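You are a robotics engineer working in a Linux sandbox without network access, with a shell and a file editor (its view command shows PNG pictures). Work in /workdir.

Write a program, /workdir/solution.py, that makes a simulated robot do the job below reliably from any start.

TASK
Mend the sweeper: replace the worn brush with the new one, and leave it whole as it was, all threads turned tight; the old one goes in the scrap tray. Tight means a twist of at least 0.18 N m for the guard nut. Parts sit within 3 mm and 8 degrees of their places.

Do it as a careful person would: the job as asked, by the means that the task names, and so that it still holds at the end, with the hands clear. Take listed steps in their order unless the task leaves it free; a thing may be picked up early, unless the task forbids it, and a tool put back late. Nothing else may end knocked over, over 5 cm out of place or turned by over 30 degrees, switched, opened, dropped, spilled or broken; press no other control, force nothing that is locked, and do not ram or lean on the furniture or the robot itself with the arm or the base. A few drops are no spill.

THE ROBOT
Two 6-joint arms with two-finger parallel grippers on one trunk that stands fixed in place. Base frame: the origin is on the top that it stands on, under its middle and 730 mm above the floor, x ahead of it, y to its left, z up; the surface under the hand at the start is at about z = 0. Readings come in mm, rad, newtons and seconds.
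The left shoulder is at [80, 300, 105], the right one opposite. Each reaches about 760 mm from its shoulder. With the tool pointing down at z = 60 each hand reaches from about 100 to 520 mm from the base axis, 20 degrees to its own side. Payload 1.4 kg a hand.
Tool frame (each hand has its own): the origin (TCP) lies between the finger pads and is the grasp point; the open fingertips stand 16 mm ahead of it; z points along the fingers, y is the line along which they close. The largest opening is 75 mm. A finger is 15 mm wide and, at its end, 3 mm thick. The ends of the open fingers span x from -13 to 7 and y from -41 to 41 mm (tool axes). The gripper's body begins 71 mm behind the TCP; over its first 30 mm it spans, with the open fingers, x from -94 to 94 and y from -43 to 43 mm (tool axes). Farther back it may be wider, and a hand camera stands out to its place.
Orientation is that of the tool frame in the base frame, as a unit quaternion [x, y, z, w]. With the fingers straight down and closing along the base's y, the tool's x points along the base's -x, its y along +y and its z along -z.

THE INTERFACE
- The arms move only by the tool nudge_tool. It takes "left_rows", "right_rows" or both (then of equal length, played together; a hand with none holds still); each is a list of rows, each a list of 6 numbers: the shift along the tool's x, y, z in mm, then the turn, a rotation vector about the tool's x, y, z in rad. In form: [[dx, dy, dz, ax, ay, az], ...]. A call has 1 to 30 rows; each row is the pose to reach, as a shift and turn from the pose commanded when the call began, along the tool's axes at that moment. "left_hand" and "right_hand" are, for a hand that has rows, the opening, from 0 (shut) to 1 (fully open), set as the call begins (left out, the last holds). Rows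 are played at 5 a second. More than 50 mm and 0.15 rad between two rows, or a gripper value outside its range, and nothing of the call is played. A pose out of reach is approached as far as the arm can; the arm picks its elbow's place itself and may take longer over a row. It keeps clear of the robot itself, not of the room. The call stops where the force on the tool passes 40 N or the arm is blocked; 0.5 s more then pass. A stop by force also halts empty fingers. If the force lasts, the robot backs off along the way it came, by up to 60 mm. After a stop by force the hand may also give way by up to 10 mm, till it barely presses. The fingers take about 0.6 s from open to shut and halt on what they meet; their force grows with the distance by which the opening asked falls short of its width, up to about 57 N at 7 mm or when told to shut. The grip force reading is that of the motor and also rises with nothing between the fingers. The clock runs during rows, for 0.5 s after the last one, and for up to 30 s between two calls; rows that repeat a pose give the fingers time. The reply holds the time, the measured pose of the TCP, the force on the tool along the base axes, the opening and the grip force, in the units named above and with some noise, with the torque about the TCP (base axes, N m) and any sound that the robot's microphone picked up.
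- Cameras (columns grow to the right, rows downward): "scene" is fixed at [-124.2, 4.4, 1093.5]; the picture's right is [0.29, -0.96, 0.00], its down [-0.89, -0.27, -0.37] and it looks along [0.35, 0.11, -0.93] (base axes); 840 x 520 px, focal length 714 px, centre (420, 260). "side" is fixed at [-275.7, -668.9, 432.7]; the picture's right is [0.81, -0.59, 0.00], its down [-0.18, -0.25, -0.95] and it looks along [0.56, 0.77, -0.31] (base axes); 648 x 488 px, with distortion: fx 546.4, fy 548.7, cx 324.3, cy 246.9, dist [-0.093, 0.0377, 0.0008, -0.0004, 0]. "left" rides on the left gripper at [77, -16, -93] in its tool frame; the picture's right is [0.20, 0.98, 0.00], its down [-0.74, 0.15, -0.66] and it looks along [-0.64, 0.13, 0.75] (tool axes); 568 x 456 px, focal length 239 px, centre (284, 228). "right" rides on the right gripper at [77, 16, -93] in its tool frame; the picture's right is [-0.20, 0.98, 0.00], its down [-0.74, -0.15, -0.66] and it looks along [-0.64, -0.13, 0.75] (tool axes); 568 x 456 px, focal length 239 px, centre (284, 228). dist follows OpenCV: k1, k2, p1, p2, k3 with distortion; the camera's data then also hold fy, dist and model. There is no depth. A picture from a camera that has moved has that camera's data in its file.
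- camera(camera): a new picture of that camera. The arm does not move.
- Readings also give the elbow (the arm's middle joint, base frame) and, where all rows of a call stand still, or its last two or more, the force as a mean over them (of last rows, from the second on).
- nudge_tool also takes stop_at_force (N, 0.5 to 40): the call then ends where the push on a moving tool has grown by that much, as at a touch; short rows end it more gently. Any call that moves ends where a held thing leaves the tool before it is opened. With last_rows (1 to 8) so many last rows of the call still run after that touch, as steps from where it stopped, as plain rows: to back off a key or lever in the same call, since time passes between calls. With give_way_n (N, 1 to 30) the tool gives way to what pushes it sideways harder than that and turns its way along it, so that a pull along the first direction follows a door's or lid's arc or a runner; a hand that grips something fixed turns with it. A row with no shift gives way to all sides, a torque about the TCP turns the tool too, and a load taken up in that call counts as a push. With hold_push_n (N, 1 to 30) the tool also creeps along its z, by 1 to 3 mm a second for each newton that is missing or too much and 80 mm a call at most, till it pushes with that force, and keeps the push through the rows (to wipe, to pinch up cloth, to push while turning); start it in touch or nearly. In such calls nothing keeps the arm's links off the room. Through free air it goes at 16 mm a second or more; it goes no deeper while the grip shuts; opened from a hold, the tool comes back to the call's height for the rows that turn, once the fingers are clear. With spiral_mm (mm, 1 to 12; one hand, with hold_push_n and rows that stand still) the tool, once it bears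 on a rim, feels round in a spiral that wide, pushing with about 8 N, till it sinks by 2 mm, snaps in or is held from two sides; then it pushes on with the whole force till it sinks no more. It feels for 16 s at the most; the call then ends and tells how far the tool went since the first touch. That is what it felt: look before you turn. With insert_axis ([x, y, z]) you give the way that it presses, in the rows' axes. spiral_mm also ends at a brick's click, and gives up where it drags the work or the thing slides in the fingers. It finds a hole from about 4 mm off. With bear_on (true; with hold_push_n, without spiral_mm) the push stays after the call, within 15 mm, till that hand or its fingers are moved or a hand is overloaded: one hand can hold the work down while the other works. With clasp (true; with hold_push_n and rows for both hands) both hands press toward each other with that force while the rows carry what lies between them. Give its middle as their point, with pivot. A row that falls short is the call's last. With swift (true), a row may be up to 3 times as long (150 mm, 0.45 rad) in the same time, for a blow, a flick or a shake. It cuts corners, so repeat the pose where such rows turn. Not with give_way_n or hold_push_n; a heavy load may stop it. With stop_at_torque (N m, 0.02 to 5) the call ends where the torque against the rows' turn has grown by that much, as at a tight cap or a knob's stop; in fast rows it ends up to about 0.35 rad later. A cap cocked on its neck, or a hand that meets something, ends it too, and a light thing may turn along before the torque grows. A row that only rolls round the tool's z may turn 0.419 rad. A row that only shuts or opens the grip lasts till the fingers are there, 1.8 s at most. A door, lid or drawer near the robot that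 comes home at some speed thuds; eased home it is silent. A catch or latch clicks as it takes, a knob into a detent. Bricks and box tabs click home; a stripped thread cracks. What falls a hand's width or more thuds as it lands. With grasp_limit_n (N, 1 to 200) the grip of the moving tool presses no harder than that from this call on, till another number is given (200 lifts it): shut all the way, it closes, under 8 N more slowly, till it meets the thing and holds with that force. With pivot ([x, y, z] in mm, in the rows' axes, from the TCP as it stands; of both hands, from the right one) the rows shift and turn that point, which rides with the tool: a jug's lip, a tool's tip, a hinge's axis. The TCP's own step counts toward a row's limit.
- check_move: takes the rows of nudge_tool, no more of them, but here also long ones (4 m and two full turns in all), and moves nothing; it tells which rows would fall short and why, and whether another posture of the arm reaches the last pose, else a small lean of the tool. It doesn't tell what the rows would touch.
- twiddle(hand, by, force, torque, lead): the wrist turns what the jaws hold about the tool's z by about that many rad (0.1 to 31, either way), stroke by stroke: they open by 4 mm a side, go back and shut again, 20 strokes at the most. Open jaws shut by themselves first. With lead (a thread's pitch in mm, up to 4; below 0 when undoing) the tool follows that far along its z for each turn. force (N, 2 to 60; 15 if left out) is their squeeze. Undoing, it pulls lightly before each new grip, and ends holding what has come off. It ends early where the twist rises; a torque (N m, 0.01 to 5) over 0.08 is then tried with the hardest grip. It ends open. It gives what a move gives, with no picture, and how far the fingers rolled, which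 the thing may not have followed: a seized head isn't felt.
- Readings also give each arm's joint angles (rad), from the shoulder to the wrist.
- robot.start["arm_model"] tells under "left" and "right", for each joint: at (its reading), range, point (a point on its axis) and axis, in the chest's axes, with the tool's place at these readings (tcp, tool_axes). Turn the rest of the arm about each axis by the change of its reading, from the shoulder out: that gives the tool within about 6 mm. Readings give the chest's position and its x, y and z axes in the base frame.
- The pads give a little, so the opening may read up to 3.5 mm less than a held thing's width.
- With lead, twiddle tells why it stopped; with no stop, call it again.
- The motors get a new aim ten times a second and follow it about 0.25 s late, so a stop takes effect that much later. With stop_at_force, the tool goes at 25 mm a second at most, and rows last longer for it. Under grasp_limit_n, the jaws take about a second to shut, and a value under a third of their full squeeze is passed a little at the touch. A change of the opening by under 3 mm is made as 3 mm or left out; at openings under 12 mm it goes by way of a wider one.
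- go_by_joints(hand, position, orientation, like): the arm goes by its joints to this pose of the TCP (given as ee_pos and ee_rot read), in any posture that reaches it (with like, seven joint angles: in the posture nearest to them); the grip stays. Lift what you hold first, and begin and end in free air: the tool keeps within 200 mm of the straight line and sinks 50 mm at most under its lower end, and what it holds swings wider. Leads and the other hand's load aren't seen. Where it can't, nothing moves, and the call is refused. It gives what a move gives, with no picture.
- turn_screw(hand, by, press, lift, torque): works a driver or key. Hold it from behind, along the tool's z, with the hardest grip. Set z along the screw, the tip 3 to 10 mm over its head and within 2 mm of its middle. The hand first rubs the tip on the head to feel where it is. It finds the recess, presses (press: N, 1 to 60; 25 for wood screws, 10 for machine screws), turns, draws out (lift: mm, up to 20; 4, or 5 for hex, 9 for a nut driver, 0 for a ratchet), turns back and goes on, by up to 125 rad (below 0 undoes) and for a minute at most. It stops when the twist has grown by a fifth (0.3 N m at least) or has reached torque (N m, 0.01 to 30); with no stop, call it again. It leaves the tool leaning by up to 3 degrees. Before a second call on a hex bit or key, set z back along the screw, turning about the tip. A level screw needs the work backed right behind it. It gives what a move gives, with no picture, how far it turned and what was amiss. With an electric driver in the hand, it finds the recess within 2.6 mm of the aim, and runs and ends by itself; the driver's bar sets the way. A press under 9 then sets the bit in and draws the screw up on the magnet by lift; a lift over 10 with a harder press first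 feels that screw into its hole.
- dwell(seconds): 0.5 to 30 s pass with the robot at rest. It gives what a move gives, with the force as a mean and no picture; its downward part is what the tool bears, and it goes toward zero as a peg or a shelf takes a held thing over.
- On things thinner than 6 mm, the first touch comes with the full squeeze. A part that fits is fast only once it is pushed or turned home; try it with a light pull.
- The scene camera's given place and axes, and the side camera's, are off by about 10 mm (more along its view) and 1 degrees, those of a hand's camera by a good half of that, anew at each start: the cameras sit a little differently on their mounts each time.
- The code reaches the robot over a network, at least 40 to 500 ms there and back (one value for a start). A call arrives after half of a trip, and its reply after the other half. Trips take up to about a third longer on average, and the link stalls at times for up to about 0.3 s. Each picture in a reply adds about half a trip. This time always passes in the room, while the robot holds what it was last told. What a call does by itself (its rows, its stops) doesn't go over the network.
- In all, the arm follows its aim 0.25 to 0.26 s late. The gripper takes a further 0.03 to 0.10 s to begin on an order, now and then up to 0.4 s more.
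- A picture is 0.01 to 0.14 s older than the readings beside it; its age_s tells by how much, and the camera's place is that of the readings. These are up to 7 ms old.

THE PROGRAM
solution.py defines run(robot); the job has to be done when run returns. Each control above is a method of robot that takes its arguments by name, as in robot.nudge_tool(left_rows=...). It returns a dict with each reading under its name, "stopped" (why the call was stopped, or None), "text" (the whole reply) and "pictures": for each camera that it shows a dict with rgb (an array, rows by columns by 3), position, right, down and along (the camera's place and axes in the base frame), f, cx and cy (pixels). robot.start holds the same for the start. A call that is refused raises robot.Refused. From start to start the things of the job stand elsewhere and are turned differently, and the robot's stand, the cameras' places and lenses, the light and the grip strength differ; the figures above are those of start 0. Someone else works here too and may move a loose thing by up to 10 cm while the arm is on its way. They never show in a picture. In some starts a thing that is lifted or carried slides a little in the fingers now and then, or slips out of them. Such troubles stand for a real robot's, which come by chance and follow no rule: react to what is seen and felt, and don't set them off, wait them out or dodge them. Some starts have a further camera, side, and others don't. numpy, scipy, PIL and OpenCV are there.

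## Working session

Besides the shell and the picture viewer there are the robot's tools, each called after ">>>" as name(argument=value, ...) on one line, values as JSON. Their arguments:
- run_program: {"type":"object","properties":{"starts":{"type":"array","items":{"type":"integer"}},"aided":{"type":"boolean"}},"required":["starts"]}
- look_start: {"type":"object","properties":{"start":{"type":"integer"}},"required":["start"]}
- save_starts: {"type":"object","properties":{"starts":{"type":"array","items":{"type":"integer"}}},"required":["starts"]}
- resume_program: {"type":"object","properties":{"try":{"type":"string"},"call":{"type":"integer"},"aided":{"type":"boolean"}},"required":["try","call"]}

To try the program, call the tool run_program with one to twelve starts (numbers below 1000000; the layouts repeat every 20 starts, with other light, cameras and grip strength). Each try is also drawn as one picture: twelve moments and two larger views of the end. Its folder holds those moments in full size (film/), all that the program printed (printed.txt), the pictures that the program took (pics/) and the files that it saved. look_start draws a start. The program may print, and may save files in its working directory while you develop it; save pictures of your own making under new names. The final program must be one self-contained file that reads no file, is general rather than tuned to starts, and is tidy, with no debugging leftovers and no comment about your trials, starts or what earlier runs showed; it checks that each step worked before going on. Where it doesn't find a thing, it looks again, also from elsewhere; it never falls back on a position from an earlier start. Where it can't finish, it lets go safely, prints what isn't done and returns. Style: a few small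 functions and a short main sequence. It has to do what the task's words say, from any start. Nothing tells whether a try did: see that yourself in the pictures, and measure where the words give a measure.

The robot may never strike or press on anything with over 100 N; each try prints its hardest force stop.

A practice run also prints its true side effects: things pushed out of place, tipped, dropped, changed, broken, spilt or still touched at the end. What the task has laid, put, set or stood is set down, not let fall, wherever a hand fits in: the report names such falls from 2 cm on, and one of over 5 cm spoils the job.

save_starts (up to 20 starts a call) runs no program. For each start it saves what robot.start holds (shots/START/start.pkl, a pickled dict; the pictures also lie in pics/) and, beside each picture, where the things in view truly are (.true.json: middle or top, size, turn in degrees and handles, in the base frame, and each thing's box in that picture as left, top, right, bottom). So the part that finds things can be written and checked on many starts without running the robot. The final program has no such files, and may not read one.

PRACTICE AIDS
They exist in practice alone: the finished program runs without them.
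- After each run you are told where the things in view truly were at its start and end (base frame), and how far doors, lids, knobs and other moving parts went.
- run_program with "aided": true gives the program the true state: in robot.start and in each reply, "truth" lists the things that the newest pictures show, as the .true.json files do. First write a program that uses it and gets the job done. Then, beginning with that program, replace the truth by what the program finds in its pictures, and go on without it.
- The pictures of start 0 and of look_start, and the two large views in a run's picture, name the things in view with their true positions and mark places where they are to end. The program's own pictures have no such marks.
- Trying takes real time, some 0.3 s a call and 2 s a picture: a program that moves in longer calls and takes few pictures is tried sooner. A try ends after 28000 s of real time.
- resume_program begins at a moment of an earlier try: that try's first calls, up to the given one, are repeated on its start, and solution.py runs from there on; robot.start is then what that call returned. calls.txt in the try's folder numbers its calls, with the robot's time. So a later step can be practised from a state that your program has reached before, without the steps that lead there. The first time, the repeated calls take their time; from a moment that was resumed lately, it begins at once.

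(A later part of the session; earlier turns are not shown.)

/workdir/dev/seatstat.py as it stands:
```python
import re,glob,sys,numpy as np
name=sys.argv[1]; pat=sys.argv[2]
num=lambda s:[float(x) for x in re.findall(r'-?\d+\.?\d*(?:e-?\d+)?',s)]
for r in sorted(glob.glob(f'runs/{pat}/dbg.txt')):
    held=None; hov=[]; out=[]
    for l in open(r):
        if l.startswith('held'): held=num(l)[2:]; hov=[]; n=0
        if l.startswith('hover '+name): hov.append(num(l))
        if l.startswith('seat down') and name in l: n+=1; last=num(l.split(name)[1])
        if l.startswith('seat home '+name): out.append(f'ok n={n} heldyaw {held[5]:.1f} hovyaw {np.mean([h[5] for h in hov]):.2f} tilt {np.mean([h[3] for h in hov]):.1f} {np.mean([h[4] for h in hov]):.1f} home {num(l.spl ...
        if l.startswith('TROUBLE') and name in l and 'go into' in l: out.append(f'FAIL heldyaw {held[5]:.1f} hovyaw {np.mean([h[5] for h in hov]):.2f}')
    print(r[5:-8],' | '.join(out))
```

```bash
cd /workdir; python dev/seatstat.py guard '020*'; python dev/seatstat.py 'new brush' '020*' | cut -c1-100;  python dev/seatstat.py 'left nut' '020*'| cut -c1-30 | tr '\n' ' '; python dev/seatstat.py 'right nut' '020*'| cut -c1-30| tr '\n' ' '; echo; for n in $(grep -n TROUBLE runs/020_start123/dbg.txt | cut -d: -f1); do sed -n "$((n-7)),$((n))p" runs/020_start123/dbg.txt | sed 's/right joints allow[^]]*]//' | cut -c1-330; echo; done
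```

```text
020_start120 ok n=1 heldyaw -0.1 hovyaw -0.10 tilt -0.1 -0.1 home [0.3, -0.1, -0.1, 0.1, -0.1, -0.1]
020_start121 ok n=1 heldyaw 0.0 hovyaw 0.00 tilt -0.4 0.1 home [0.7, 0.2, -0.1, 0.2, -0.1, -0.0]
020_start122 ok n=1 heldyaw -0.0 hovyaw 0.00 tilt -0.3 0.2 home [-0.1, -1.1, 0.5, 0.1, -0.0, 0.3]
020_start123 ok n=1 heldyaw 0.1 hovyaw -0.05 tilt -0.1 0.2 home [0.0, -0.3, -0.2, -0.0, -0.4, 0.1]
020_start124 ok n=1 heldyaw -0.2 hovyaw 0.13 tilt -0.3 0.2 home [0.4, -0.1, 0.1, 0.2, -0.5, -0.1]
020_start125 ok n=1 heldyaw -0.1 hovyaw 0.20 tilt -0.1 -0.2 home [-0.1, -1.1, -0.2, -0.2, -0.4, -0.0]
020_start127 ok n=1 heldyaw -0.0 hovyaw -0.10 tilt -0.2 0.2 home [-0.3, -0.2, -0.2, -0.0, -0.2, -0.0]
020_start128 ok n=1 heldyaw -0.7 hovyaw -0.07 tilt -0.2 0.1 home [-0.5, -0.1, -0.1, 0.2, -0.4, -0.2]
020_start131 ok n=1 heldyaw 0.0 hovyaw -0.10 tilt -0.3 0.1 home [0.2, -1.0, -0.1, -0.1, -0.6, 0.0]
020_start134 ok n=1 heldyaw -0.3 hovyaw 0.07 tilt -0.2 0.1 home [0.5, -0.0, -0.1, 0.0, -0.1, 0.1]
020_start136 ok n=1 heldyaw -0.5 hovyaw 0.05 tilt -0.2 0.1 home [-0.2, -1.1, -0.0, 0.0, -0.2, -0.1]
020_start166 ok n=1 heldyaw -0.0 hovyaw 0.15 tilt -0.1 0.2 home [0.6, 0.0, -0.1, 0.2, -0.6, -0.1]
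020_start120 ok n=2 heldyaw -0.1 hovyaw -0.02 tilt -0.2 -0.0 home [0.7, -0.3, -0.2, 0.3, -0.4, -0.0]
020_start121 ok n=1 heldyaw -0.1 hovyaw 0.17 tilt -0.2 0.2 home [1.1, -0.1, -0.2, 0.0, -0.5, -0.6]
020_start122 ok n=1 heldyaw -0.2 hovyaw 0.15 tilt -0.2 0.0 home [0.7, -1.4, 0.3, -0.1, -0.1, -0.3]
020_start123 ok n=1 heldyaw -0.2 hovyaw 0.10 tilt -0.3 0.3 home [0.6, -0.2, -0.2, 0.1, -0.7, -0.2]
020_start124 ok n=1 heldyaw -0.4 hovyaw 0.10 tilt -0.3 0.0 home [0.4, 5.4, 12.3, 6.8, -1.0, -0.2] | 
020_start125 ok n=1 heldyaw -0.3 hovyaw 0.00 tilt -0.3 0.1 home [-0.5, -0.4, -0.2, -0.1, -0.5, -0.1]
020_start127 ok n=1 heldyaw -0.2 hovyaw 0.10 tilt -0.3 0.2 home [0.6, -1.5, 0.0, -0.1, -0.6, -0.1]
020_start128 ok n=1 heldyaw -0.0 hovyaw -0.00 tilt -0.1 -0.0 home [0.1, -1.6, 0.3, -0.1, -0.3, -0.1]
020_start131 ok n=1 heldyaw -0.1 hovyaw 0.05 tilt -0.4 0.2 home [0.5, -0.9, -0.1, -0.1, -0.6, -0.2]
020_start134 ok n=1 heldyaw -0.3 hovyaw 0.03 tilt -0.1 0.1 home [0.5, -2.0, -0.3, -0.4, -0.5, -0.0]
020_start136 ok n=1 heldyaw -0.2 hovyaw 0.15 tilt -0.3 -0.1 home [0.2, -1.1, -0.1, -0.0, -0.3, -0.2]
020_start166 ok n=1 heldyaw -0.3 hovyaw 0.15 tilt -0.3 0.3 home [0.1, -1.7, -0.5, -0.4, -0.6, -0.1]
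020_start120 ok n=1 heldyaw 0. 020_start121 ok n=1 heldyaw 0. 020_start122 ok n=1 heldyaw 0. 020_start123 ok n=1 heldyaw 0. 020_start124 ok n=1 heldyaw 0. 020_start125 ok n=1 heldyaw -0 020_start127 ok n=1 heldyaw 0. 020_start128 ok n=1 heldyaw -0 020_start131 ok n=1 heldyaw -0 020_start134 ok n=1 heldyaw -0 020_start136 ok n=1 heldyaw 0. 020_start166 ok n=1 heldyaw -0 020_start120 ok n=1 heldyaw -0 020_start121 ok n=1 heldyaw -0 020_start122 ok n=1 heldyaw -0 020_start123 ok n=1 heldyaw -0 020_start124 ok n=1 heldyaw -0 020_start125 ok n=2 heldyaw -0 020_start127 ok n=1 heldyaw 0. 020_start128 ok n=1 heldyaw -0 020_start131 ok n=2 heldyaw -0 020_start134 ok n=1 heldyaw -0 020_start136 ok n=1 heldyaw -0 020_start166 ok n=1 heldyaw -0 
  [191] {'right_hand': 0.34, 'right_rows': '4x[0.0, 0.0, 0.0, 0.0, 0.0, 0.0]'} t=497.5 p=[311.1, -285.5, 36.5] F=[0.2, 0.0, 0.0] M=[-0.05, -0.02, -0.02] w=32.5 g=54.6 
pick new brush 32.5 54.6 [ 0.1 -1.6 -1.3] [0.2 0.4 0. ]
  [192] {'camera': 'right'}
look 33 r 15 0.56 surprise [ 2.  -0.5  0.8] [-0.1  0.3  0.1] at [ -89.9 -327.2   37.1]
held 85 0.73 [ 0.1 -0.  -0.9] [ 0.6  0.2 -0.2]
  [193] {'stop_at_force': 14, 'right_rows': '10x[-14.38, -0.41, -36.43, 0.0, 0.01, 0.0]'} t=500.6 p=[310.8, -284.9, 69.4] F=[-0.1, 0.0, -1.8] M=[0.01, 0.0, -0.02] w=32.5 g=54.7 
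  [194] {'right_rows': '5x[-26.58, 2.14, -64.03, 0.08, 0.02, -0.03]'} t=502.3 p=[312.7, -284.3, 138.0] F=[0.8, 0.2, -0.2] M=[-0.03, 0.01, -0.05] w=25.5 g=0.0  stopped in row 5 (right hand): the held thing left the tool; the commanded pose is now the measured one
TROUBLE 194 the new brush slipped out

  [206] {'right_hand': 0.34, 'right_rows': '4x[0.0, 0.0, 0.0, 0.0, 0.0, 0.0]'} t=533.6 p=[317.7, -285.3, 41.2] F=[-0.5, -0.7, 0.1] M=[-0.01, -0.03, -0.02] w=32.5 g=54.3 
pick new brush 32.5 54.3 [ 0.4 -0.  -0. ] [0.1 0.1 0.2]
  [207] {'camera': 'right'}
look 37 r 16 0.33 surprise [ 0.9 -0.7 -1.3] [ 0.2 -0.4  0. ] at [ -81.9 -327.8   41.1]
held 80 0.71 [-0.1  0.6  0.1] [0.2 0.  0.3]
  [208] {'stop_at_force': 14, 'right_rows': '10x[-13.82, 1.31, -35.28, 0.0, 0.0, 0.0]'} t=536.8 p=[317.2, -285.4, 73.9] F=[-0.3, 0.7, -0.7] M=[0.02, 0.01, 0.03] w=32.5 g=54.1 
  [209] {'right_rows': '5x[-24.21, 2.98, -59.94, 0.08, 0.02, -0.03]'} t=538.2 p=[319.2, -284.8, 121.6] F=[-1.1, 0.0, -1.3] M=[-0.03, -0.02, 0.0] w=24.7 g=0.0  stopped in row 4 (right hand): the held thing left the tool; the commanded pose is now the measured one
TROUBLE 209 the new brush slipped out

  [221] {'right_hand': 0.34, 'right_rows': '4x[0.0, 0.0, -0.0, 0.0, -0.0, -0.0]'} t=569.6 p=[318.2, -286.6, 41.7] F=[0.3, -0.6, 0.5] M=[-0.01, 0.0, 0.01] w=32.5 g=54.2 
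pick new brush 32.5 54.2 [ 0.  -0.5 -0.6] [ 0.1  0.3 -0.1]
  [222] {'camera': 'right'}
look 41 r 28 0.44 surprise [ 3.2 -1.3 -0.7] [ 0.2 -0.3  0.1] at [ -82.4 -327.9   41.1]
held 89 0.77 [-0.1  0.7 -0.5] [0.4 0.2 0. ]
  [223] {'stop_at_force': 14, 'right_rows': '10x[-14.17, 0.77, -35.83, 0.0, 0.01, -0.0]'} t=572.7 p=[316.4, -286.5, 74.7] F=[0.4, -0.9, -1.8] M=[0.01, 0.0, 0.0] w=32.5 g=53.9 
  [224] {'right_rows': '5x[-24.48, 3.85, -59.93, 0.08, 0.02, -0.03]'} t=574.7 p=[316.7, -285.9, 140.8] F=[1.4, -1.1, -0.1] M=[0.02, 0.0, -0.02] w=25.5 g=0.0  stopped in row 5 (right hand): the held thing left the tool; the commanded pose is now the measured one
TROUBLE 224 the new brush slipped out
```

```bash
cd /workdir; for r in runs/0{08,09,10,11,12,13,17,18,20}_*; do [ -f $r/dbg.txt ] && grep -H -B1 "slipped out" $r/dbg.txt | grep -v '^--' | sed 's/[a-z]* joints allow[^]]*]//; s/runs.//; s/.dbg.txt//; s/; the commanded.*//; s/F=.* w=/w=/' | paste - - | cut -c1-290; done; grep -c SLID runs/0{17,18,20}_*/dbg.txt | grep -v ':0' ; grep -A30 "seat home new brush" runs/020_start124/dbg.txt | grep -E "seat|hover|load|SLID" | head -12; grep -B14 "seat home new brush" runs/020_start124/dbg.txt | head -16 | cut -c1-200
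```

```text
010_start2-  TRUE [('brush guard', [300.0, 40.0, 77.0], -90.0, 0)]	010_start2:TROUBLE 233 the guard slipped out
010_start2-  TRUE [('guard nut', [245.0, -33.0, 78.0], -49.0, 0)]	010_start2:TROUBLE 276 the right nut slipped out
010_start9-  TRUE [('brush guard', [369.0, 43.0, 85.0], -90.0, 18)]	010_start9:TROUBLE 222 the guard slipped out
011_start20-  [59] {'left_hand': 0.23, 'left_rows': '3x[-0.0, 0.0, 0.0, -0.0, 0.0, 0.0]'} t=171.3 p=[238.0, 161.3, 125.7] w=17.8 g=0.0 	011_start20:TROUBLE 59 the left nut slipped out (forced at 4/16)
011_start21-  [121] {'right_hand': 0.23, 'right_rows': '3x[0.0, 0.0, 0.0, 0.0, 0.0, 0.0]'} t=319.8 p=[373.8, -157.2, 119.2] w=17.2 g=0.1 	011_start21:TROUBLE 121 the right nut slipped out (forced at 1/14)
011_start21-  TRUE [('brush guard', [394.0, -62.0, 77.0], -91.0, 0), ('guard nut', [271.0, -4.0, 78.0], -60.0, 0), ('worn brush', [395.0, -63.0, 66.0], -90.0, 11), ('upturned sweeper', [395.0, -63.0, 49.0], -91.0, 0)]	011_start21:TROUBLE 229 the guard slipped out
011_start21-  [272] {'left_hand': 0.34, 'left_rows': '3x[0.0, 0.0, -0.0, -0.0, 0.0, -0.0]'} t=590.0 p=[420.4, 58.3, 156.1] w=25.0 g=0.1  stops so far: 1, the hardest at 40 N	011_start21:TROUBLE 272 the worn brush slipped out (forced at 3/17)
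011_start21-  TRUE [('brush', [684.0, -344.0, 17.0], -100.0, 175)]	011_start21:TROUBLE 318 the new brush slipped out (forced at 7/14)
011_start22-  [59] {'left_hand': 0.23, 'left_rows': '3x[0.0, 0.0, 0.0, -0.0, 0.0, -0.0]'} t=155.8 p=[182.6, 96.0, 124.4] w=17.1 g=0.0 	011_start22:TROUBLE 59 the left nut slipped out (forced at 10/14)
011_start22-  [155] {'right_hand': 0.66, 'right_rows': '3x[0.0, 0.0, 0.0, 0.0, 0.0, 0.0]'} t=375.6 p=[231.8, 48.9, 125.2] w=50.2 g=0.0 	011_start22:TROUBLE 155 the guard slipped out (forced at 2/4)
011_start23-  [118] {'right_hand': 0.23, 'right_rows': '3x[0.0, 0.0, 0.0, 0.0, 0.0, 0.0]'} t=359.8 p=[361.9, -55.9, 115.5] w=17.4 g=0.1 	011_start23:TROUBLE 118 the right nut slipped out (forced at 3/15)
011_start23-  [158] {'left_hand': 0.66, 'left_rows': '3x[-0.0, -0.0, 0.0, -0.0, -0.0, -0.0]'} t=438.3 p=[336.0, 55.9, 115.9] w=49.7 g=0.0 	011_start23:TROUBLE 158 the guard slipped out (forced at 2/4)
011_start23-  TRUE [('worn brush', [476.0, 285.0, 17.0], -113.0, 95)]	011_start23:TROUBLE 211 the worn brush slipped out (forced at 11/16)
011_start24-  [58] {'left_hand': 0.23, 'left_rows': '3x[-0.0, -0.0, -0.0, 0.0, -0.0, 0.0]'} t=170.0 p=[267.0, 48.2, 120.4] w=17.2 g=0.1 	011_start24:TROUBLE 58 the left nut slipped out (forced at 11/13)
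011_start24-  [131] {'right_hand': 0.23, 'right_rows': '3x[-0.0, 0.0, -0.0, 0.0, 0.0, -0.0]'} t=371.2 p=[368.2, -92.6, 122.3] w=17.2 g=0.1 	011_start24:TROUBLE 131 the right nut slipped out (forced at 2/15)
011_start24-  [170] {'right_hand': 0.66, 'right_rows': '3x[-0.0, 0.0, 0.0, -0.0, 0.0, -0.0]'} t=442.3 p=[334.8, -3.4, 122.7] w=49.6 g=0.1 	011_start24:TROUBLE 170 the guard slipped out (forced at 2/4)
011_start24-  [278] {'left_hand': 0.34, 'left_rows': '3x[0.0, 0.0, 0.0, 0.0, 0.0, 0.0]'} t=658.1 p=[412.4, 132.0, 153.7] w=24.8 g=0.0 	011_start24:TROUBLE 278 the worn brush slipped out (forced at 4/17)
011_start26-  [65] {'left_hand': 0.23, 'left_rows': '3x[-0.0, -0.0, 0.0, -0.0, -0.0, 0.0]'} t=170.3 p=[291.1, -35.1, 118.1] w=17.5 g=0.1 	011_start26:TROUBLE 65 the left nut slipped out (forced at 10/14)
011_start26-  [144] {'right_hand': 0.23, 'right_rows': '3x[-0.0, 0.0, 0.0, -0.0, 0.0, -0.0]'} t=366.0 p=[375.1, -204.6, 121.9] w=17.2 g=0.0 	011_start26:TROUBLE 144 the right nut slipped out (forced at 1/15)
011_start27-  TRUE [('worn brush', [504.0, 95.0, 17.0], -45.0, 144)]	011_start27:TROUBLE 161 the worn brush slipped out (forced at 6/17)
011_start28-  [58] {'left_hand': 0.23, 'left_rows': '3x[-0.0, 0.0, 0.0, 0.0, -0.0, -0.0]'} t=161.9 p=[232.7, 56.0, 119.6] w=17.5 g=0.2 	011_start28:TROUBLE 58 the left nut slipped out (forced at 11/15)
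011_start28-  [179] {'left_hand': 0.34, 'left_rows': '3x[0.0, 0.0, 0.0, -0.0, 0.0, 0.0]'} t=438.9 p=[370.7, 111.1, 159.2] w=25.5 g=0.1 	011_start28:TROUBLE 179 the worn brush slipped out (forced at 3/17)
011_start28-  TRUE [('brush', [472.0, -57.0, 89.0], -61.0, 12)]	011_start28:TROUBLE 224 the new brush slipped out (forced at 15/18)
011_start29-  [161] {'left_hand': 0.34, 'left_rows': '3x[0.0, 0.0, 0.0, -0.0, -0.0, -0.0]'} t=388.5 p=[413.7, 178.1, 151.9] w=25.4 g=0.0 	011_start29:TROUBLE 161 the worn brush slipped out (forced at 4/17)
011_start29-  [212] {'right_hand': 0.34, 'right_rows': '3x[0.0, 0.0, 0.0, 0.0, -0.0, 0.0]'} t=491.7 p=[220.5, -286.7, 151.2] w=25.3 g=0.0 	011_start29:TROUBLE 212 the new brush slipped out (forced at 8/10)
011_start30-  [162] {'left_hand': 0.34, 'left_rows': '3x[0.0, 0.0, 0.0, -0.0, 0.0, 0.0]'} t=409.4 p=[417.3, 46.8, 163.9] w=25.6 g=0.1 	011_start30:TROUBLE 162 the worn brush slipped out (forced at 3/17)
011_start30-  [215] {'right_hand': 0.34, 'right_rows': '3x[0.0, 0.0, 0.0, -0.0, 0.0, 0.0]'} t=514.7 p=[423.0, -123.1, 148.7] w=24.6 g=0.0 	011_start30:TROUBLE 215 the new brush slipped out (forced at 11/16)
011_start32-  [58] {'left_hand': 0.23, 'left_rows': '3x[-0.0, 0.0, 0.0, 0.0, 0.0, 0.0]'} t=175.6 p=[223.0, 54.3, 121.0] w=17.3 g=0.0 	011_start32:TROUBLE 58 the left nut slipped out (forced at 13/15)
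011_start32-  TRUE [('worn brush', [452.0, 259.0, 17.0], -78.0, 61)]	011_start32:TROUBLE 178 the worn brush slipped out (forced at 8/17)
011_start32-  [240] {'right_hand': 0.34, 'right_rows': '3x[0.0, -0.0, -0.0, -0.0, -0.0, 0.0]'} t=617.6 p=[376.5, -386.5, 154.3] w=25.4 g=0.0 	011_start32:TROUBLE 240 the new brush slipped out (forced at 6/9)
011_start39-  [140] {'right_hand': 0.23, 'right_rows': '3x[0.0, 0.0, -0.0, -0.0, -0.0, -0.0]'} t=386.0 p=[270.9, -123.7, 119.9] w=17.2 g=0.0 	011_start39:TROUBLE 140 the right nut slipped out (forced at 12/14)
011_start39-  [179] {'right_hand': 0.66, 'right_rows': '3x[-0.0, -0.0, 0.0, -0.0, 0.0, 0.0]'} t=452.4 p=[351.1, -62.5, 119.8] w=49.9 g=0.1 	011_start39:TROUBLE 179 the guard slipped out (forced at 1/4)
011_start39-  TRUE [('worn brush', [493.0, 202.0, 17.0], -94.0, 14)]	011_start39:TROUBLE 222 the worn brush slipped out (forced at 13/17)
011_start39-  [275] {'right_hand': 0.34, 'right_rows': '3x[-0.0, -0.0, 0.0, 0.0, 0.0, -0.0]'} t=644.8 p=[286.5, -387.7, 154.0] w=25.4 g=0.0 	011_start39:TROUBLE 275 the new brush slipped out (forced at 3/13)
012_start42-  [355] {'left_rows': '7x[-38.37, 127.6, 12.49, -0.08, -0.0, -0.25]'} t=858.2 p=[266.6, 116.9, 126.1] w=17.5 g=0.1  stopped in row 6 (left hand): the held thing left the tool	012_start42:TROUBLE 355 the left nut slipped out
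012_start49-  [214] {'right_rows': '6x[-24.62, 0.36, -72.15, -0.0, 0.0, -0.0]'} t=514.5 p=[220.3, -297.6, 133.1] w=25.4 g=0.1  stopped in row 6 (right hand): the held thing left the tool	012_start49:TROUBLE 214 the new brush slipped out
012_start49-  [305] {'stop_at_force': 14, 'left_rows': '6x[-7.11, -0.6, -22.11, 0.01, -0.0, 0.01]'} t=722.2 p=[332.4, 34.1, 115.9] w=49.6 g=0.1  stopped in row 6 (left hand): the held thing left the tool	012_start49:TROUBLE 305 the guard slipped out
013_start60-  [160] {'left_hand': 0.34, 'left_rows': '3x[0.0, 0.0, 0.0, 0.0, 0.0, 0.0]'} t=418.0 p=[306.9, 136.6, 145.0] w=25.5 g=0.1 	013_start60:TROUBLE 160 the worn brush slipped out (forced at [308. 137. 144.])
013_start60-  [209] {'right_hand': 0.34, 'right_rows': '3x[-0.0, 0.0, -0.0, 0.0, 0.0, 0.0]'} t=522.2 p=[293.7, -240.4, 71.1] w=25.5 g=0.1 	013_start60:TROUBLE 209 the new brush slipped out (forced at [ 298. -247.   71.])
013_start60-  [262] {'right_hand': 0.66, 'right_rows': '3x[-0.0, 0.0, 0.0, -0.0, -0.0, 0.0]'} t=627.7 p=[302.2, 7.6, 121.4] w=50.0 g=0.0 	013_start60:TROUBLE 262 the guard slipped out (forced at [301.  -0. 119.])
013_start61-  [139] {'right_hand': 0.66, 'right_rows': '3x[0.0, 0.0, 0.0, -0.0, 0.0, -0.0]'} t=373.3 p=[368.0, -69.9, 118.5] w=49.9 g=0.1 	013_start61:TROUBLE 139 the guard slipped out (forced at [377. -54. 119.])
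013_start61-  [386] {'left_hand': 0.23, 'left_rows': '3x[0.0, 0.0, 0.0, 0.0, -0.0, -0.0]'} t=895.3 p=[278.4, 11.5, 111.1] w=17.7 g=0.0 	013_start61:TROUBLE 386 the left nut slipped out (forced at [276.  19. 111.])
013_start61-  [402] {'left_hand': 0.23, 'left_rows': '3x[0.0, 0.0, 0.0, 0.0, 0.0, 0.0]'} t=928.9 p=[277.6, 11.3, 120.2] w=17.7 g=0.1 	013_start61:TROUBLE 402 the left nut slipped out (forced at [275.  19. 120.])
013_start62-  [160] {'left_hand': 0.34, 'left_rows': '3x[0.0, -0.0, 0.0, -0.0, -0.0, -0.0]'} t=410.0 p=[295.5, 39.8, 145.2] w=25.4 g=0.1 	013_start62:TROUBLE 160 the worn brush slipped out (forced at [307.  42. 141.])
013_start62-  [209] {'right_hand': 0.34, 'right_rows': '3x[-0.0, -0.0, 0.0, 0.0, -0.0, -0.0]'} t=519.7 p=[278.9, -312.2, 112.2] w=25.4 g=0.0 	013_start62:TROUBLE 209 the new brush slipped out (forced at [ 303. -319.  103.])
013_start63-  [166] {'left_hand': 0.34, 'left_rows': '3x[0.0, 0.0, 0.0, 0.0, 0.0, -0.0]'} t=425.8 p=[410.7, 151.1, 148.6] w=25.4 g=0.0 	013_start63:TROUBLE 166 the worn brush slipped out (forced at [406. 160. 150.])
013_start63-  [211] {'right_hand': 0.34, 'right_rows': '3x[0.0, 0.0, 0.0, 0.0, -0.0, 0.0]'} t=534.8 p=[310.6, -288.8, 102.8] w=25.4 g=0.1 	013_start63:TROUBLE 211 the new brush slipped out (forced at [ 318. -279.  103.])
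013_start63-  [298] {'right_hand': 0.23, 'right_rows': '3x[0.0, 0.0, -0.0, -0.0, -0.0, -0.0]'} t=715.4 p=[345.0, -45.9, 118.2] w=17.3 g=0.1 	013_start63:TROUBLE 298 the right nut slipped out (forced at [341. -29. 120.])
013_start63-  [420] {'left_hand': 0.23, 'left_rows': '3x[0.0, -0.0, 0.0, -0.0, 0.0, -0.0]'} t=987.1 p=[270.8, 112.3, 118.1] w=17.8 g=0.1 	013_start63:TROUBLE 420 the left nut slipped out (forced at [264. 114. 119.])
013_start64-  [57] {'left_hand': 0.23, 'left_rows': '3x[0.0, 0.0, 0.0, 0.0, 0.0, 0.0]'} t=167.1 p=[372.3, 69.9, 117.8] w=17.2 g=0.0 	013_start64:TROUBLE 57 the left nut slipped out (forced at [372.  69. 116.])
013_start64-  [151] {'right_hand': 0.66, 'right_rows': '3x[0.0, 0.0, 0.0, 0.0, -0.0, -0.0]'} t=415.9 p=[399.5, -4.8, 128.9] w=49.8 g=0.1 	013_start64:TROUBLE 151 the guard slipped out (forced at [403. -20. 124.])
013_start64-  [398] {'left_hand': 0.23, 'left_rows': '3x[0.0, -0.0, 0.0, -0.0, 0.0, -0.0]'} t=973.1 p=[375.7, 77.2, 124.4] w=17.5 g=0.1 	013_start64:TROUBLE 398 the left nut slipped out (forced at [376.  77. 122.])
013_start66-  [167] {'right_hand': 0.34, 'right_rows': '3x[0.0, 0.0, 0.0, -0.0, -0.0, -0.0]'} t=407.5 p=[402.2, -116.1, 99.0] w=25.2 g=0.1 	013_start66:TROUBLE 167 the worn brush slipped out (forced at [ 411. -103.   98.])
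013_start66-  TRUE [('worn brush', [312.0, 218.0, 21.0], -89.0, 34)]	013_start66:TROUBLE 208 the worn brush slipped out
013_start66-  [253] {'right_hand': 0.34, 'right_rows': '3x[0.0, 0.0, 0.0, 0.0, -0.0, 0.0]'} t=590.5 p=[361.9, -406.5, 105.5] w=25.3 g=0.0 	013_start66:TROUBLE 253 the new brush slipped out (forced at [ 385. -393.  106.])
013_start66-  [303] {'right_hand': 0.66, 'right_rows': '3x[0.0, -0.0, 0.0, 0.0, -0.0, 0.0]'} t=685.3 p=[339.5, -110.7, 111.8] w=50.0 g=0.0 	013_start66:TROUBLE 303 the guard slipped out (forced at [ 348. -101.  112.])
013_start66-  [366] {'right_hand': 0.23, 'right_rows': '3x[0.0, 0.0, 0.0, -0.0, 0.0, 0.0]'} t=797.1 p=[395.3, -206.7, 122.3] w=17.2 g=0.0 	013_start66:TROUBLE 366 the right nut slipped out (forced at [ 408. -191.  123.])
013_start68-  [160] {'left_hand': 0.34, 'left_rows': '3x[0.0, 0.0, 0.0, -0.0, 0.0, 0.0]'} t=420.3 p=[351.0, -6.3, 111.8] w=25.3 g=0.1 	013_start68:TROUBLE 160 the worn brush slipped out (forced at [353.  -6. 109.])
013_start68-  [241] {'right_hand': 0.66, 'right_rows': '3x[0.0, 0.0, 0.0, -0.0, 0.0, 0.0]'} t=590.4 p=[320.1, -15.2, 121.6] w=49.8 g=0.1 	013_start68:TROUBLE 241 the guard slipped out (forced at [319. -16. 123.])
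013_start68-  [395] {'left_hand': 0.23, 'left_rows': '3x[-0.0, 0.0, 0.0, 0.0, -0.0, -0.0]'} t=923.0 p=[221.1, 55.2, 122.8] w=17.7 g=0.1 	013_start68:TROUBLE 395 the left nut slipped out (forced at [221.  54. 121.])
013_start69-  [161] {'left_hand': 0.34, 'left_rows': '3x[0.0, -0.0, 0.0, -0.0, 0.0, -0.0]'} t=413.8 p=[394.9, 44.8, 149.1] w=25.5 g=0.0 	013_start69:TROUBLE 161 the worn brush slipped out (forced at [401.  44. 146.])
013_start69-  TRUE [('brush', [234.0, -287.0, 17.0], -91.0, 22)]	013_start69:TROUBLE 213 the new brush slipped out
013_start69-  [261] {'left_hand': 0.66, 'left_rows': '3x[0.0, -0.0, 0.0, 0.0, 0.0, -0.0]'} t=637.1 p=[364.9, 39.0, 125.5] w=49.8 g=0.1 	013_start69:TROUBLE 261 the guard slipped out (forced at [371.  39. 122.])
013_start69-  [311] {'right_hand': 0.23, 'right_rows': '3x[0.0, -0.0, 0.0, 0.0, -0.0, -0.0]'} t=729.8 p=[303.4, -20.9, 130.2] w=17.5 g=0.0 	013_start69:TROUBLE 311 the right nut slipped out (forced at [311. -38. 124.])
013_start69-  [436] {'left_hand': 0.23, 'left_rows': '3x[-0.0, 0.0, -0.0, 0.0, -0.0, 0.0]'} t=998.0 p=[342.4, 108.9, 128.0] w=17.7 g=0.0 	013_start69:TROUBLE 436 the left nut slipped out (forced at [344. 107. 126.])
013_start70-  [114] {'right_hand': 0.23, 'right_rows': '3x[-0.0, 0.0, 0.0, -0.0, 0.0, -0.0]'} t=353.7 p=[388.0, -151.5, 121.6] w=17.7 g=0.0 	013_start70:TROUBLE 114 the right nut slipped out (forced at [ 373. -172.  118.])
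013_start70-  [130] {'right_hand': 0.23, 'right_rows': '3x[0.0, 0.0, 0.0, -0.0, 0.0, 0.0]'} t=390.0 p=[396.9, -155.8, 126.0] w=17.7 g=0.1 	013_start70:TROUBLE 130 the right nut slipped out (forced at [ 384. -175.  121.])
013_start70-  [191] {'left_hand': 0.34, 'left_rows': '3x[0.0, -0.0, -0.0, 0.0, -0.0, -0.0]'} t=523.6 p=[400.0, -68.0, 143.3] w=25.5 g=0.0 	013_start70:TROUBLE 191 the worn brush slipped out (forced at [399. -71. 136.])
013_start70-  [244] {'right_hand': 0.34, 'right_rows': '3x[0.0, -0.0, -0.0, 0.0, 0.0, 0.0]'} t=651.4 p=[399.9, -368.6, 54.0] w=25.3 g=0.4 	013_start70:TROUBLE 244 the new brush slipped out (forced at [ 373. -384.   52.])
013_start73-  [161] {'left_hand': 0.34, 'left_rows': '3x[-0.0, 0.0, 0.0, 0.0, 0.0, 0.0]'} t=412.0 p=[299.0, 97.4, 143.8] w=25.4 g=0.0 	013_start73:TROUBLE 161 the worn brush slipped out (forced at [302.  99. 142.])
013_start76-  [57] {'left_hand': 0.23, 'left_rows': '3x[0.0, 0.0, -0.0, -0.0, -0.0, -0.0]'} t=150.9 p=[294.6, 130.3, 120.2] w=17.6 g=0.0 	013_start76:TROUBLE 57 the left nut slipped out (forced at [294. 128. 118.])
013_start76-  [153] {'right_hand': 0.66, 'right_rows': '3x[0.0, 0.0, -0.0, 0.0, -0.0, -0.0]'} t=383.6 p=[296.4, 53.7, 120.5] w=49.9 g=0.0 	013_start76:TROUBLE 153 the guard slipped out (forced at [302.  26. 113.])
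013_start76-  TRUE [('brush guard', [253.0, 37.0, 77.0], -90.0, 0)]	013_start76:TROUBLE 170 the guard slipped out (forced at [270.  27. 119.])
013_start76-  [212] {'left_hand': 0.34, 'left_rows': '3x[0.0, 0.0, 0.0, 0.0, -0.0, 0.0]'} t=480.4 p=[306.4, 104.0, 148.8] w=25.3 g=0.1 	013_start76:TROUBLE 212 the worn brush slipped out (forced at [308. 102. 146.])
013_start76-  [385] {'right_hand': 0.23, 'right_rows': '3x[0.0, 0.0, 0.0, -0.0, 0.0, -0.0]'} t=839.9 p=[163.0, -4.2, 133.2] w=17.6 g=0.1 	013_start76:TROUBLE 385 the right nut slipped out (forced at [171. -37. 125.])
013_start76-  [402] {'right_hand': 0.23, 'right_rows': '3x[0.0, 0.0, -0.0, 0.0, -0.0, 0.0]'} t=874.5 p=[260.7, -26.2, 131.0] w=17.6 g=0.0 	013_start76:TROUBLE 402 the right nut slipped out (forced at [265. -55. 123.])
013_start78-  [58] {'left_hand': 0.23, 'left_rows': '3x[-0.0, 0.0, 0.0, -0.0, -0.0, -0.0]'} t=165.9 p=[247.6, 104.3, 126.0] w=17.2 g=0.0 	013_start78:TROUBLE 58 the left nut slipped out (forced at [250. 100. 124.])
013_start78-  [177] {'left_hand': 0.34, 'left_rows': '3x[0.0, -0.0, 0.0, -0.0, 0.0, -0.0]'} t=457.4 p=[345.6, 41.1, 98.7] w=25.4 g=0.1 	013_start78:TROUBLE 177 the worn brush slipped out (forced at [354.  42.  94.])
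013_start78-  [224] {'right_hand': 0.34, 'right_rows': '3x[0.0, -0.0, 0.0, 0.0, -0.0, 0.0]'} t=559.8 p=[336.0, -317.3, 96.4] w=25.4 g=0.0 	013_start78:TROUBLE 224 the new brush slipped out (forced at [ 362. -324.   97.])
013_start78-  [428] {'left_hand': 0.23, 'left_rows': '3x[-0.0, 0.0, -0.0, 0.0, -0.0, 0.0]'} t=1010.8 p=[324.8, 121.3, 126.7] w=17.2 g=0.1 	013_start78:TROUBLE 428 the left nut slipped out (forced at [324. 124. 122.])
017_start108-  [159] {'stop_at_force': 14, 'left_rows': '10x[-8.57, -0.06, -35.0, 0.0, 0.01, -0.01]'} t=397.6 p=[350.7, -3.4, 111.1] w=25.4 g=0.0  stopped in row 9 (left hand): the held thing left the tool	017_start108:TROUBLE 159 the worn brush slipped out
020_start121-  [226] {'stop_at_force': 14, 'right_rows': '6x[-7.82, 2.24, -20.48, 0.0, 0.0, -0.0]'} t=558.4 p=[333.6, -66.1, 102.4] w=47.0 g=0.1  stopped in row 5 (right hand): the held thing left the tool	020_start121:TROUBLE 226 the guard slipped out
020_start123-  [194] {'right_rows': '5x[-26.58, 2.14, -64.03, 0.08, 0.02, -0.03]'} t=502.3 p=[312.7, -284.3, 138.0] w=25.5 g=0.0  stopped in row 5 (right hand): the held thing left the tool	020_start123:TROUBLE 194 the new brush slipped out
020_start123-  [209] {'right_rows': '5x[-24.21, 2.98, -59.94, 0.08, 0.02, -0.03]'} t=538.2 p=[319.2, -284.8, 121.6] w=24.7 g=0.0  stopped in row 4 (right hand): the held thing left the tool	020_start123:TROUBLE 209 the new brush slipped out
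020_start123-  [224] {'right_rows': '5x[-24.48, 3.85, -59.93, 0.08, 0.02, -0.03]'} t=574.7 p=[316.7, -285.9, 140.8] w=25.5 g=0.0  stopped in row 5 (right hand): the held thing left the tool	020_start123:TROUBLE 224 the new brush slipped out
020_start127-  [190] {'right_rows': '6x[-21.44, -0.4, -74.72, 0.18, 0.08, -0.05]'} t=459.5 p=[200.9, -372.2, 77.6] w=25.6 g=0.0  stopped in row 1 (right hand): the held thing left the tool	020_start127:TROUBLE 190 the new brush slipped out
runs/017_start100/dbg.txt:1
runs/017_start101/dbg.txt:1
runs/017_start104/dbg.txt:1
runs/017_start105/dbg.txt:1
runs/017_start106/dbg.txt:2
runs/017_start107/dbg.txt:1
runs/017_start108/dbg.txt:2
runs/017_start109/dbg.txt:4
runs/017_start110/dbg.txt:2
runs/018_start115/dbg.txt:1
runs/018_start116/dbg.txt:2
runs/018_start117/dbg.txt:2
runs/018_start118/dbg.txt:2
runs/018_start119/dbg.txt:2
runs/018_start126/dbg.txt:1
runs/018_start129/dbg.txt:2
runs/018_start130/dbg.txt:2
runs/018_start146/dbg.txt:2
runs/020_start121/dbg.txt:3
runs/020_start124/dbg.txt:2
runs/020_start125/dbg.txt:1
runs/020_start127/dbg.txt:1
runs/020_start128/dbg.txt:2
runs/020_start134/dbg.txt:1
runs/020_start166/dbg.txt:1
seat home new brush [ 0.4  5.4 12.3] [ 6.8 -1.  -0.2] [-0.7 -0.5  4.1]
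  load new brush 94 0.78 [-0.  -0.   0.1] | 97 [-0.  -0.1  0.4] [ 0.1 -0.  -0.1] at [-1.   1.3 94.8] [0.  0.  0.3]
hover new brush [-1.   1.3 28.1] [-0.  -0.4  0.3]
  load new brush 86 0.72 [ 0.  -0.   0.1] | 92 [-0.  -0.1  0.4] [-0.   0.  -0.1] at [-0.7  0.6 89.6] [0.  0.  0.1]
hover new brush [-0.7  0.6 22.9] [-0.2  0.3  0.1]
  load new brush 95 0.79 [-0.  -0.   0.1] | 97 [-0.1 -0.1  0.5] [ 0.1 -0.   0. ] at [ 0.2 -0.2 93.9] [0. 0. 0.]
hover new brush [ 0.2 -0.2 27.2] [-0.1  0.1  0. ]
  load new brush 87 0.72 [0.  0.  0.1] | 91 [-0.1 -0.1  0.5] [ 0.1 -0.   0. ] at [ 0.2 -0.2 87.8] [ 0.  0. -0.]
seat down 6.5 [0. 0. 0.] new brush [ 0.2 -0.2 21.1] [ 0.3 -0.3 -0. ] [-1.3  0.1 -1.2]
  load new brush 90 0.75 [-0.  0. -0.] | 91 [-0.1  0.  -0. ] [-0.  0.  0.] at [ 3.   0.9 98.8] [ 0.   0.  -0.3]
seat home new brush [ 0.9 -2.3  0.4] [-0.6 -0.5 -0.4] [-1.3 -0.4  0. ]
  load new brush 91 0.76 [ 0.1 -0.2  0.1] | 95 [ 0.  -0.3  0.6] [-0.  -0.  -0.2] at [-0.1 -0.4 95.5] [ 0.   0.  -0.2]
hover new brush [-0.1 -0.4 28.8] [-0.1  0.2 -0.2]
  [199] {'right_rows': '16x[1.56, 0.34, 6.57, 0.0, -0.0, -0.0]'} t=484.9 p=[400.0, -2.0, 102.9] F=[-0.5, -2.1, -1.2] M=[0.03, -0.02, 0.01] w=32.5 g=57.1 right joints allow a turn about the tool's z of
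  [200] {'right_rows': '30x[1.21, 0.17, 3.81, -0.0, -0.0, -0.0]'} t=491.5 p=[400.8, -0.9, 102.6] F=[0.3, 0.9, 0.6] M=[0.05, 0.03, 0.01] w=32.5 g=57.8 right joints allow a turn about the tool's z of: [
  [201] {'right_rows': '11x[0.0, 0.0, 0.0, 0.0, -0.0, 0.0]'} t=494.4 p=[400.1, -0.8, 102.3] F=[-0.8, -0.9, -0.6] M=[0.03, -0.03, 0.06] w=32.5 g=57.8 right joints allow a turn about the tool's z of: [2
  [202] {'camera': 'right'}
look 38 r 186 0.93 surprise [0.2 0.3 0.1] [ 0.1 -0.   0. ] at [ 0.1 -3.2 97.4]
  load new brush 89 0.74 [ 0.1 -0.1  0.2] | 95 [-0.1 -0.3  0.8] [ 0.1 -0.  -0. ] at [ 0.3  2.8 85.8] [ 0.  0. -0.]
seat down 5 [0. 0. 0.] new brush [ 0.3  2.8 19.1] [ 0.6 -0.3 -0. ] [-0.8 -0.9 -0.6]
  [203] {'right_rows': '20x[7.14, 1.18, 21.47, -0.0, 0.0, 0.0]'} t=499.2 p=[400.0, 1.7, 94.6] F=[-0.7, -0.5, 4.1] M=[0.34, 0.05, -0.05] w=32.5 g=57.0 right joints allow a turn about the tool's z of: [
  [204] {'camera': 'right'}
look 39 r 173 0.96 surprise [ 0.2 -0.1  0.7] [ 0.1  0.1 -0. ] at [ 0.  -0.4 89.3]
  load new brush 32 0.27 [-0.   0.1  0. ] | 80 [ 0.  -0.1  0.4] [ 4.   0.  -0.2] at [ 0.4  5.5 78.6] [0.  0.  0.1]
  SLID
seat home new brush [ 0.4  5.4 12.3] [ 6.8 -1.  -0.2] [-0.7 -0.5  4.1]
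--
```

```bash
cd /workdir; cp -r src src_v7; dev/final.sh; head -12 src/10_geom.py; cat src/20_fit.py; awk 'length>130' solution.py | wc -l; awk 'length>120' solution.py | wc -l
```

```text
unused local colours at
undefined []
unused ['run']
 1331  7719 60444 solution.py
from itertools import product

import cv2
import numpy as np
from scipy.ndimage import map_coordinates
from scipy.spatial.transform import Rotation

inv, norm = np.linalg.inv, np.linalg.norm
X, Y, Z = np.eye(3)


# ---------------------------------------------------------------- poses (4 x 4 matrices, mm)
# ---------------------------------------------------------------- outlines and their fit to a picture
# An outline is an array of rows: point (3), tangent (3), colour channel, sign.  With sign +1 the
# channel is higher to the left of the tangent, as the camera sees it.  ANY takes every change of colour.

GREY, WARM, GREEN, RED, ANY = range(5)
CHANNELS = np.float32([[0.33, 0.33, 0.33], [0.7, 0, -0.7], [-0.7, 1, -0.3], [0.7, -0.7, 0], [0.33, 0.33, 0.33]])


def stroke(a, b, channel, sign=1, gap=3.0, trim=1.5):
    a, b = np.array(a, float), np.array(b, float)
    length = norm(b - a)
    n = max(2, int(length / gap))
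    along = np.linspace(min(trim, length / 3), length - min(trim, length / 3), n)[:, None]
    tangent = (b - a) / length
    return np.hstack([a + along * tangent, np.tile([*tangent, channel, sign], (n, 1))])


def corners(x, y, z, half_x, half_y):
    return np.array([[x + i * half_x, y + j * half_y, z] for i, j in ((1, -1), (1, 1), (-1, 1), (-1, -1))], float)


def loop(points, channel, sign=1, gap=3.0):
    return np.vstack([stroke(a, b, channel, sign, gap) for a, b in zip(points, np.roll(points, -1, 0))])


def ring(centre, radius, channel, sign, n):
    a = (np.arange(n) + 0.5) * 2 * np.pi / n
    c, s, o = np.cos(a), np.sin(a), np.zeros(n)
    return np.c_[centre + radius * np.c_[c, s, o], -s, c, o, o + channel, o + sign]


def cylinder(eye, radius, low, high, channel, sign, lid=False):
    """The outline of what shows of a cylinder's side, about z; with lid, together with its top."""
    bearing, half = np.arctan2(eye[1], eye[0]), np.arccos(min(radius / norm(eye[:2]), 1))
    rows = []
    for end, z in ((-1, low), (1, high)):
        foot = radius * np.array([np.cos(bearing + end * half), np.sin(bearing + end * half), 0])
        behind = lid and end > 0
        rim = ring(z * Z, radius, channel, sign * (1 if behind else -end), 48)
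        rows += [stroke(foot + low * Z, foot + high * Z, channel, sign * end),
                 rim[(rim[:, :2] @ eye[:2] > radius ** 2) != behind]]
    return np.vstack(rows)


def moved(T, outline):
    return np.c_[place(T, outline[:, :3]), outline[:, 3:6] @ T[:3, :3].T, outline[:, 6:]]


class View:
    """One picture; `eye` is the camera's pose, `hidden` marks the pixels that the hand covers."""

    def __init__(self, picture):
        self.rgb = picture["rgb"]
        self.f, self.centre = picture["f"], np.array([picture["cx"], picture["cy"]])
        self.eye = frame(picture["position"], np.c_[picture["right"], picture["down"], picture["along"]])
        self.smooth = cv2.GaussianBlur(self.rgb.astype(np.float32), (0, 0), 0.6)
        self.hidden, self.white = np.zeros(self.rgb.shape[:2], np.uint8), np.ones(3)

    def pixels(self, in_camera):
        return in_camera[..., :2] / np.maximum(in_camera[..., 2:], 1.0) * self.f + self.centre

    def project(self, points):
        return self.pixels(place(inv(self.eye), points))

    def cover(self, hulls):
        mask = np.zeros_like(self.hidden)
        for hull in hulls:
            if place(inv(self.eye), hull)[:, 2].max() > 20:
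                at = np.clip(self.project(hull), -3000, 3000).round().astype(np.int32)
                cv2.fillConvexPoly(mask, cv2.convexHull(at), 1)
        return cv2.dilate(mask, np.ones((7, 7), np.uint8))

    def shows(self, pixels):
        h, w = self.hidden.shape
        u, v = np.clip(pixels[..., 0], 0, w - 1).astype(int), np.clip(pixels[..., 1], 0, h - 1).astype(int)
        return (u > 2) & (u < w - 3) & (v > 2) & (v < h - 3) & (self.hidden[v, u] == 0)

    def colours(self, pixels):
        at = [pixels[..., 1] - 0.5, pixels[..., 0] - 0.5]
        return np.stack([map_coordinates(self.smooth[..., c], at, order=1, mode="nearest") for c in range(3)], -1)

    def sample(self, points):
        """The colours at these points, and which of them show."""
        pixels = self.project(points)
        return self.colours(pixels) + 4, self.shows(pixels) & (place(inv(self.eye), points)[..., 2] > 20)

    def tinted(self, tint, points):
        colours, seen = self.sample(points)
        levels = colours / self.white / np.percentile(self.smooth[..., 1], 85)
        return tint(*np.moveaxis(levels, -1, 0)) & seen, seen

    def trace(self, outline):
        """Pixels and uphill normals of an outline that is given in the camera's frame."""
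        at = self.pixels(outline[:, :3])
        tangent = unit(self.pixels(outline[:, :3] + 0.1 * outline[:, 3:6]) - at)
        return at, tangent[:, ::-1] * [1, -1] * outline[:, 7:]

    def edges(self, at, normal, channel, reach):
        """The steepest rise along each normal: its offset in pixels and its contrast."""
        steps = np.arange(-reach - 1.5, reach + 1.6, 0.5)
        side = normal[:, None, None, ::-1] * [1, -1] * np.array([-1, 0, 1])[:, None]
        profile = self.colours(at[:, None, None] + steps[:, None, None] * normal[:, None, None] + side).mean(2)
        change, steps, channel = profile[:, 4:] - profile[:, :-4], steps[2:-2], channel.astype(int)[:, None]
        rise = np.where(channel == ANY, 0.4 * norm(change, axis=2), (change * CHANNELS[channel]).sum(2))
        rows, i = np.arange(len(at)), np.argmax(rise * (1 - 0.4 * (steps / (reach + 0.5)) ** 2), 1)
        i = np.clip(i, 1, len(steps) - 2)
        a, b, c = rise[rows, i - 1], rise[rows, i], rise[rows, i + 1]
        offset = steps[i] + 0.5 * np.clip(0.5 * (a - c) / np.minimum(a - 2 * b + c, -1e-6), -1, 1)
        return offset, b / (self.colours(at).mean(1) + 20)


class Fit:
    """Fits the pose of a shape near a guess.  `shape(eye)` gives its outline as seen from that point of
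    its own frame; `slack` is the guess's uncertainty along and about the shape's axes."""

    def __init__(self, view, shape, guess, slack, reaches=(6, 4, 2.5, 2), shift=None):
        self.view, self.shape, self.guess, self.slack = view, shape, guess, np.array(slack, float)
        self.x = np.zeros(6)
        for reach in reaches:
            self.refine(reach, shift)
            shift = None
        self.pose = self.pose_at(self.x)

    def pose_at(self, x):
        return self.guess @ pose(x[:3] * self.slack[:3], x[3:] * self.slack[3:])

    def refine(self, reach, shift):
        view, to_camera = self.view, inv(self.view.eye)
        T = to_camera @ self.pose_at(self.x)
        outline = self.shape(inv(T)[:3, 3])
        at, normal = view.trace(moved(T, outline))
        if shift is not None:
            at = shift(at)
        seen = view.shows(at) & (place(T, outline[:, :3])[:, 2] > 20)
        outline, at, normal = outline[seen], at[seen], normal[seen]
        offset, contrast = view.edges(at, normal, outline[:, 6], reach)
        target, trust = at + offset[:, None] * normal, np.clip((contrast - 0.02) / 0.08, 0, 1)

        def misses(x):
            return ((view.pixels(place(to_camera @ self.pose_at(x), outline[:, :3])) - target) * normal).sum(1)

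        for spread in reach * np.array([3 if shift else 0.6, 0.6, 0.3, 0.2]):
            miss = misses(self.x)
            slope = np.array([(misses(self.x + 1e-3 * e) - miss) / 1e-3 for e in np.eye(6)])
            weight = trust / (1 + (miss / spread) ** 2) ** 2 / max(0.6, spread) ** 2
            self.firmness = slope * weight @ slope.T + np.eye(6)
            self.x = self.x - np.linalg.solve(self.firmness, slope * weight @ miss + self.x)
        self.outline, self.miss = outline, misses(self.x)
        self.hits = (abs(self.miss) < 1.0) & (trust > 0.3)
        self.count, self.share = int(self.hits.sum()), self.hits.sum() / max(len(outline), 1)
        self.score = self.count * self.share ** 2


def likely_shifts(view, outline, radius, keep):
    """Shifts, turns and zooms of the picture that lay the outline on edges, the best first."""
    at, normal = view.trace(moved(inv(view.eye), outline))
    near = np.all(abs(at - view.centre) < view.centre + radius, 1)
    at, normal, channel = at[near][::2], normal[near][::2], outline[near, 6][::2].astype(int)
    if len(at) < 8:
        return []
    soft = np.moveaxis(cv2.GaussianBlur(view.smooth, (0, 0), 1.8) @ CHANNELS.T, 2, 0)
    dv, du = np.array(np.gradient(soft, axis=(1, 2))) / (soft[GREY] + 20) * (view.hidden == 0)
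    scale = 0.015 + np.hypot(du, dv)
    pad = ((0, 0), (3 * radius + 40,) * 2, (3 * radius + 40,) * 2)
    du, dv = np.pad(du / scale, pad), np.pad(dv / scale, pad)
    middle, found = at.mean(0), []
    for angle in (-0.07, -0.035, 0, 0.035, 0.07):
        for zoom in (0.94, 0.97, 1, 1.03, 1.06):
            M = zoom * pose(turn=angle * Z)[:2, :2]
            score = 0
            for (u, v), n, c in zip(((at - middle) @ M + middle).astype(int) + pad[1][0], normal, channel):
                window = c, slice(v - radius, v + radius + 1, 2), slice(u - radius, u + radius + 1, 2)
                score = score + np.maximum(n[0] * du[window] + n[1] * dv[window], -1 if c == ANY else 0) ** 2
            v, u = np.unravel_index(np.argmax(score), score.shape)
            found.append((score[v, u], M, middle + 2 * np.array([u, v]) - radius))
    found.sort(key=lambda f: -f[0])
    return [lambda p, M=M, to=to: (p - middle) @ M + to for _, M, to in found[:keep]]


def search(view, shape, guess, slack, radius=40):
    """A fit from a rough guess."""
    outline = moved(guess, shape(place(inv(guess), view.eye[:3, 3])))
    shifts = [None] + likely_shifts(view, outline, radius, 4)
    return max((Fit(view, shape, guess, slack, (7, 6, 4, 2.5, 2), s) for s in shifts), key=lambda f: f.count)


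def grid(half_x, half_y, step):
    x, y = (np.arange(-int(half / step), int(half / step) + 1) * step for half in (half_x, half_y))
    return np.stack(np.meshgrid(x, y, [0]), -1)[:, :, 0]


def mean_under(field, footprint):
    return cv2.filter2D(np.float32(field), -1, np.float32(footprint / footprint.sum()), borderType=cv2.BORDER_CONSTANT)


def spot(view, tint, half, around, radius):
    """Level poses near a point at which a footprint covers pixels of that tint, the best first."""
    step, is_round = float(np.clip(half[0] / 7, 1.5, 6)), half[0] == half[1]
    points, cells = around + grid(*[radius + half[1]] * 2, step), grid(*[norm(half[:2]) + 4 * step] * 2, step)
    tinted, seen = view.tinted(tint, points)
    yaws, scores = [0] if is_round else np.radians(np.arange(-88, 90, 4)), []
    for yaw in yaws:
        local = abs(place(pose(turn=-yaw * Z), cells))
        beyond = norm(local, axis=-1) - half[0] if is_round else (local - half)[..., :2].max(-1)
        border = (beyond > step) & (beyond < 4 * step)
        scores.append(mean_under(tinted - 0.25 * seen, beyond < 0) - 0.5 * mean_under(tinted, border))
    best, found = np.max(scores, 0) * (norm(points - around, axis=-1) < radius), []
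    while best.max() > 0.12 and len(found) < (8 if is_round else 3):
        i = np.unravel_index(np.argmax(best), best.shape)
        found.append(pose(points[i], yaws[np.argmax([score[i] for score in scores])] * Z))
        best[norm(points - points[i], axis=-1) < max(half[1], 20)] = 0
    return found


3
17
```

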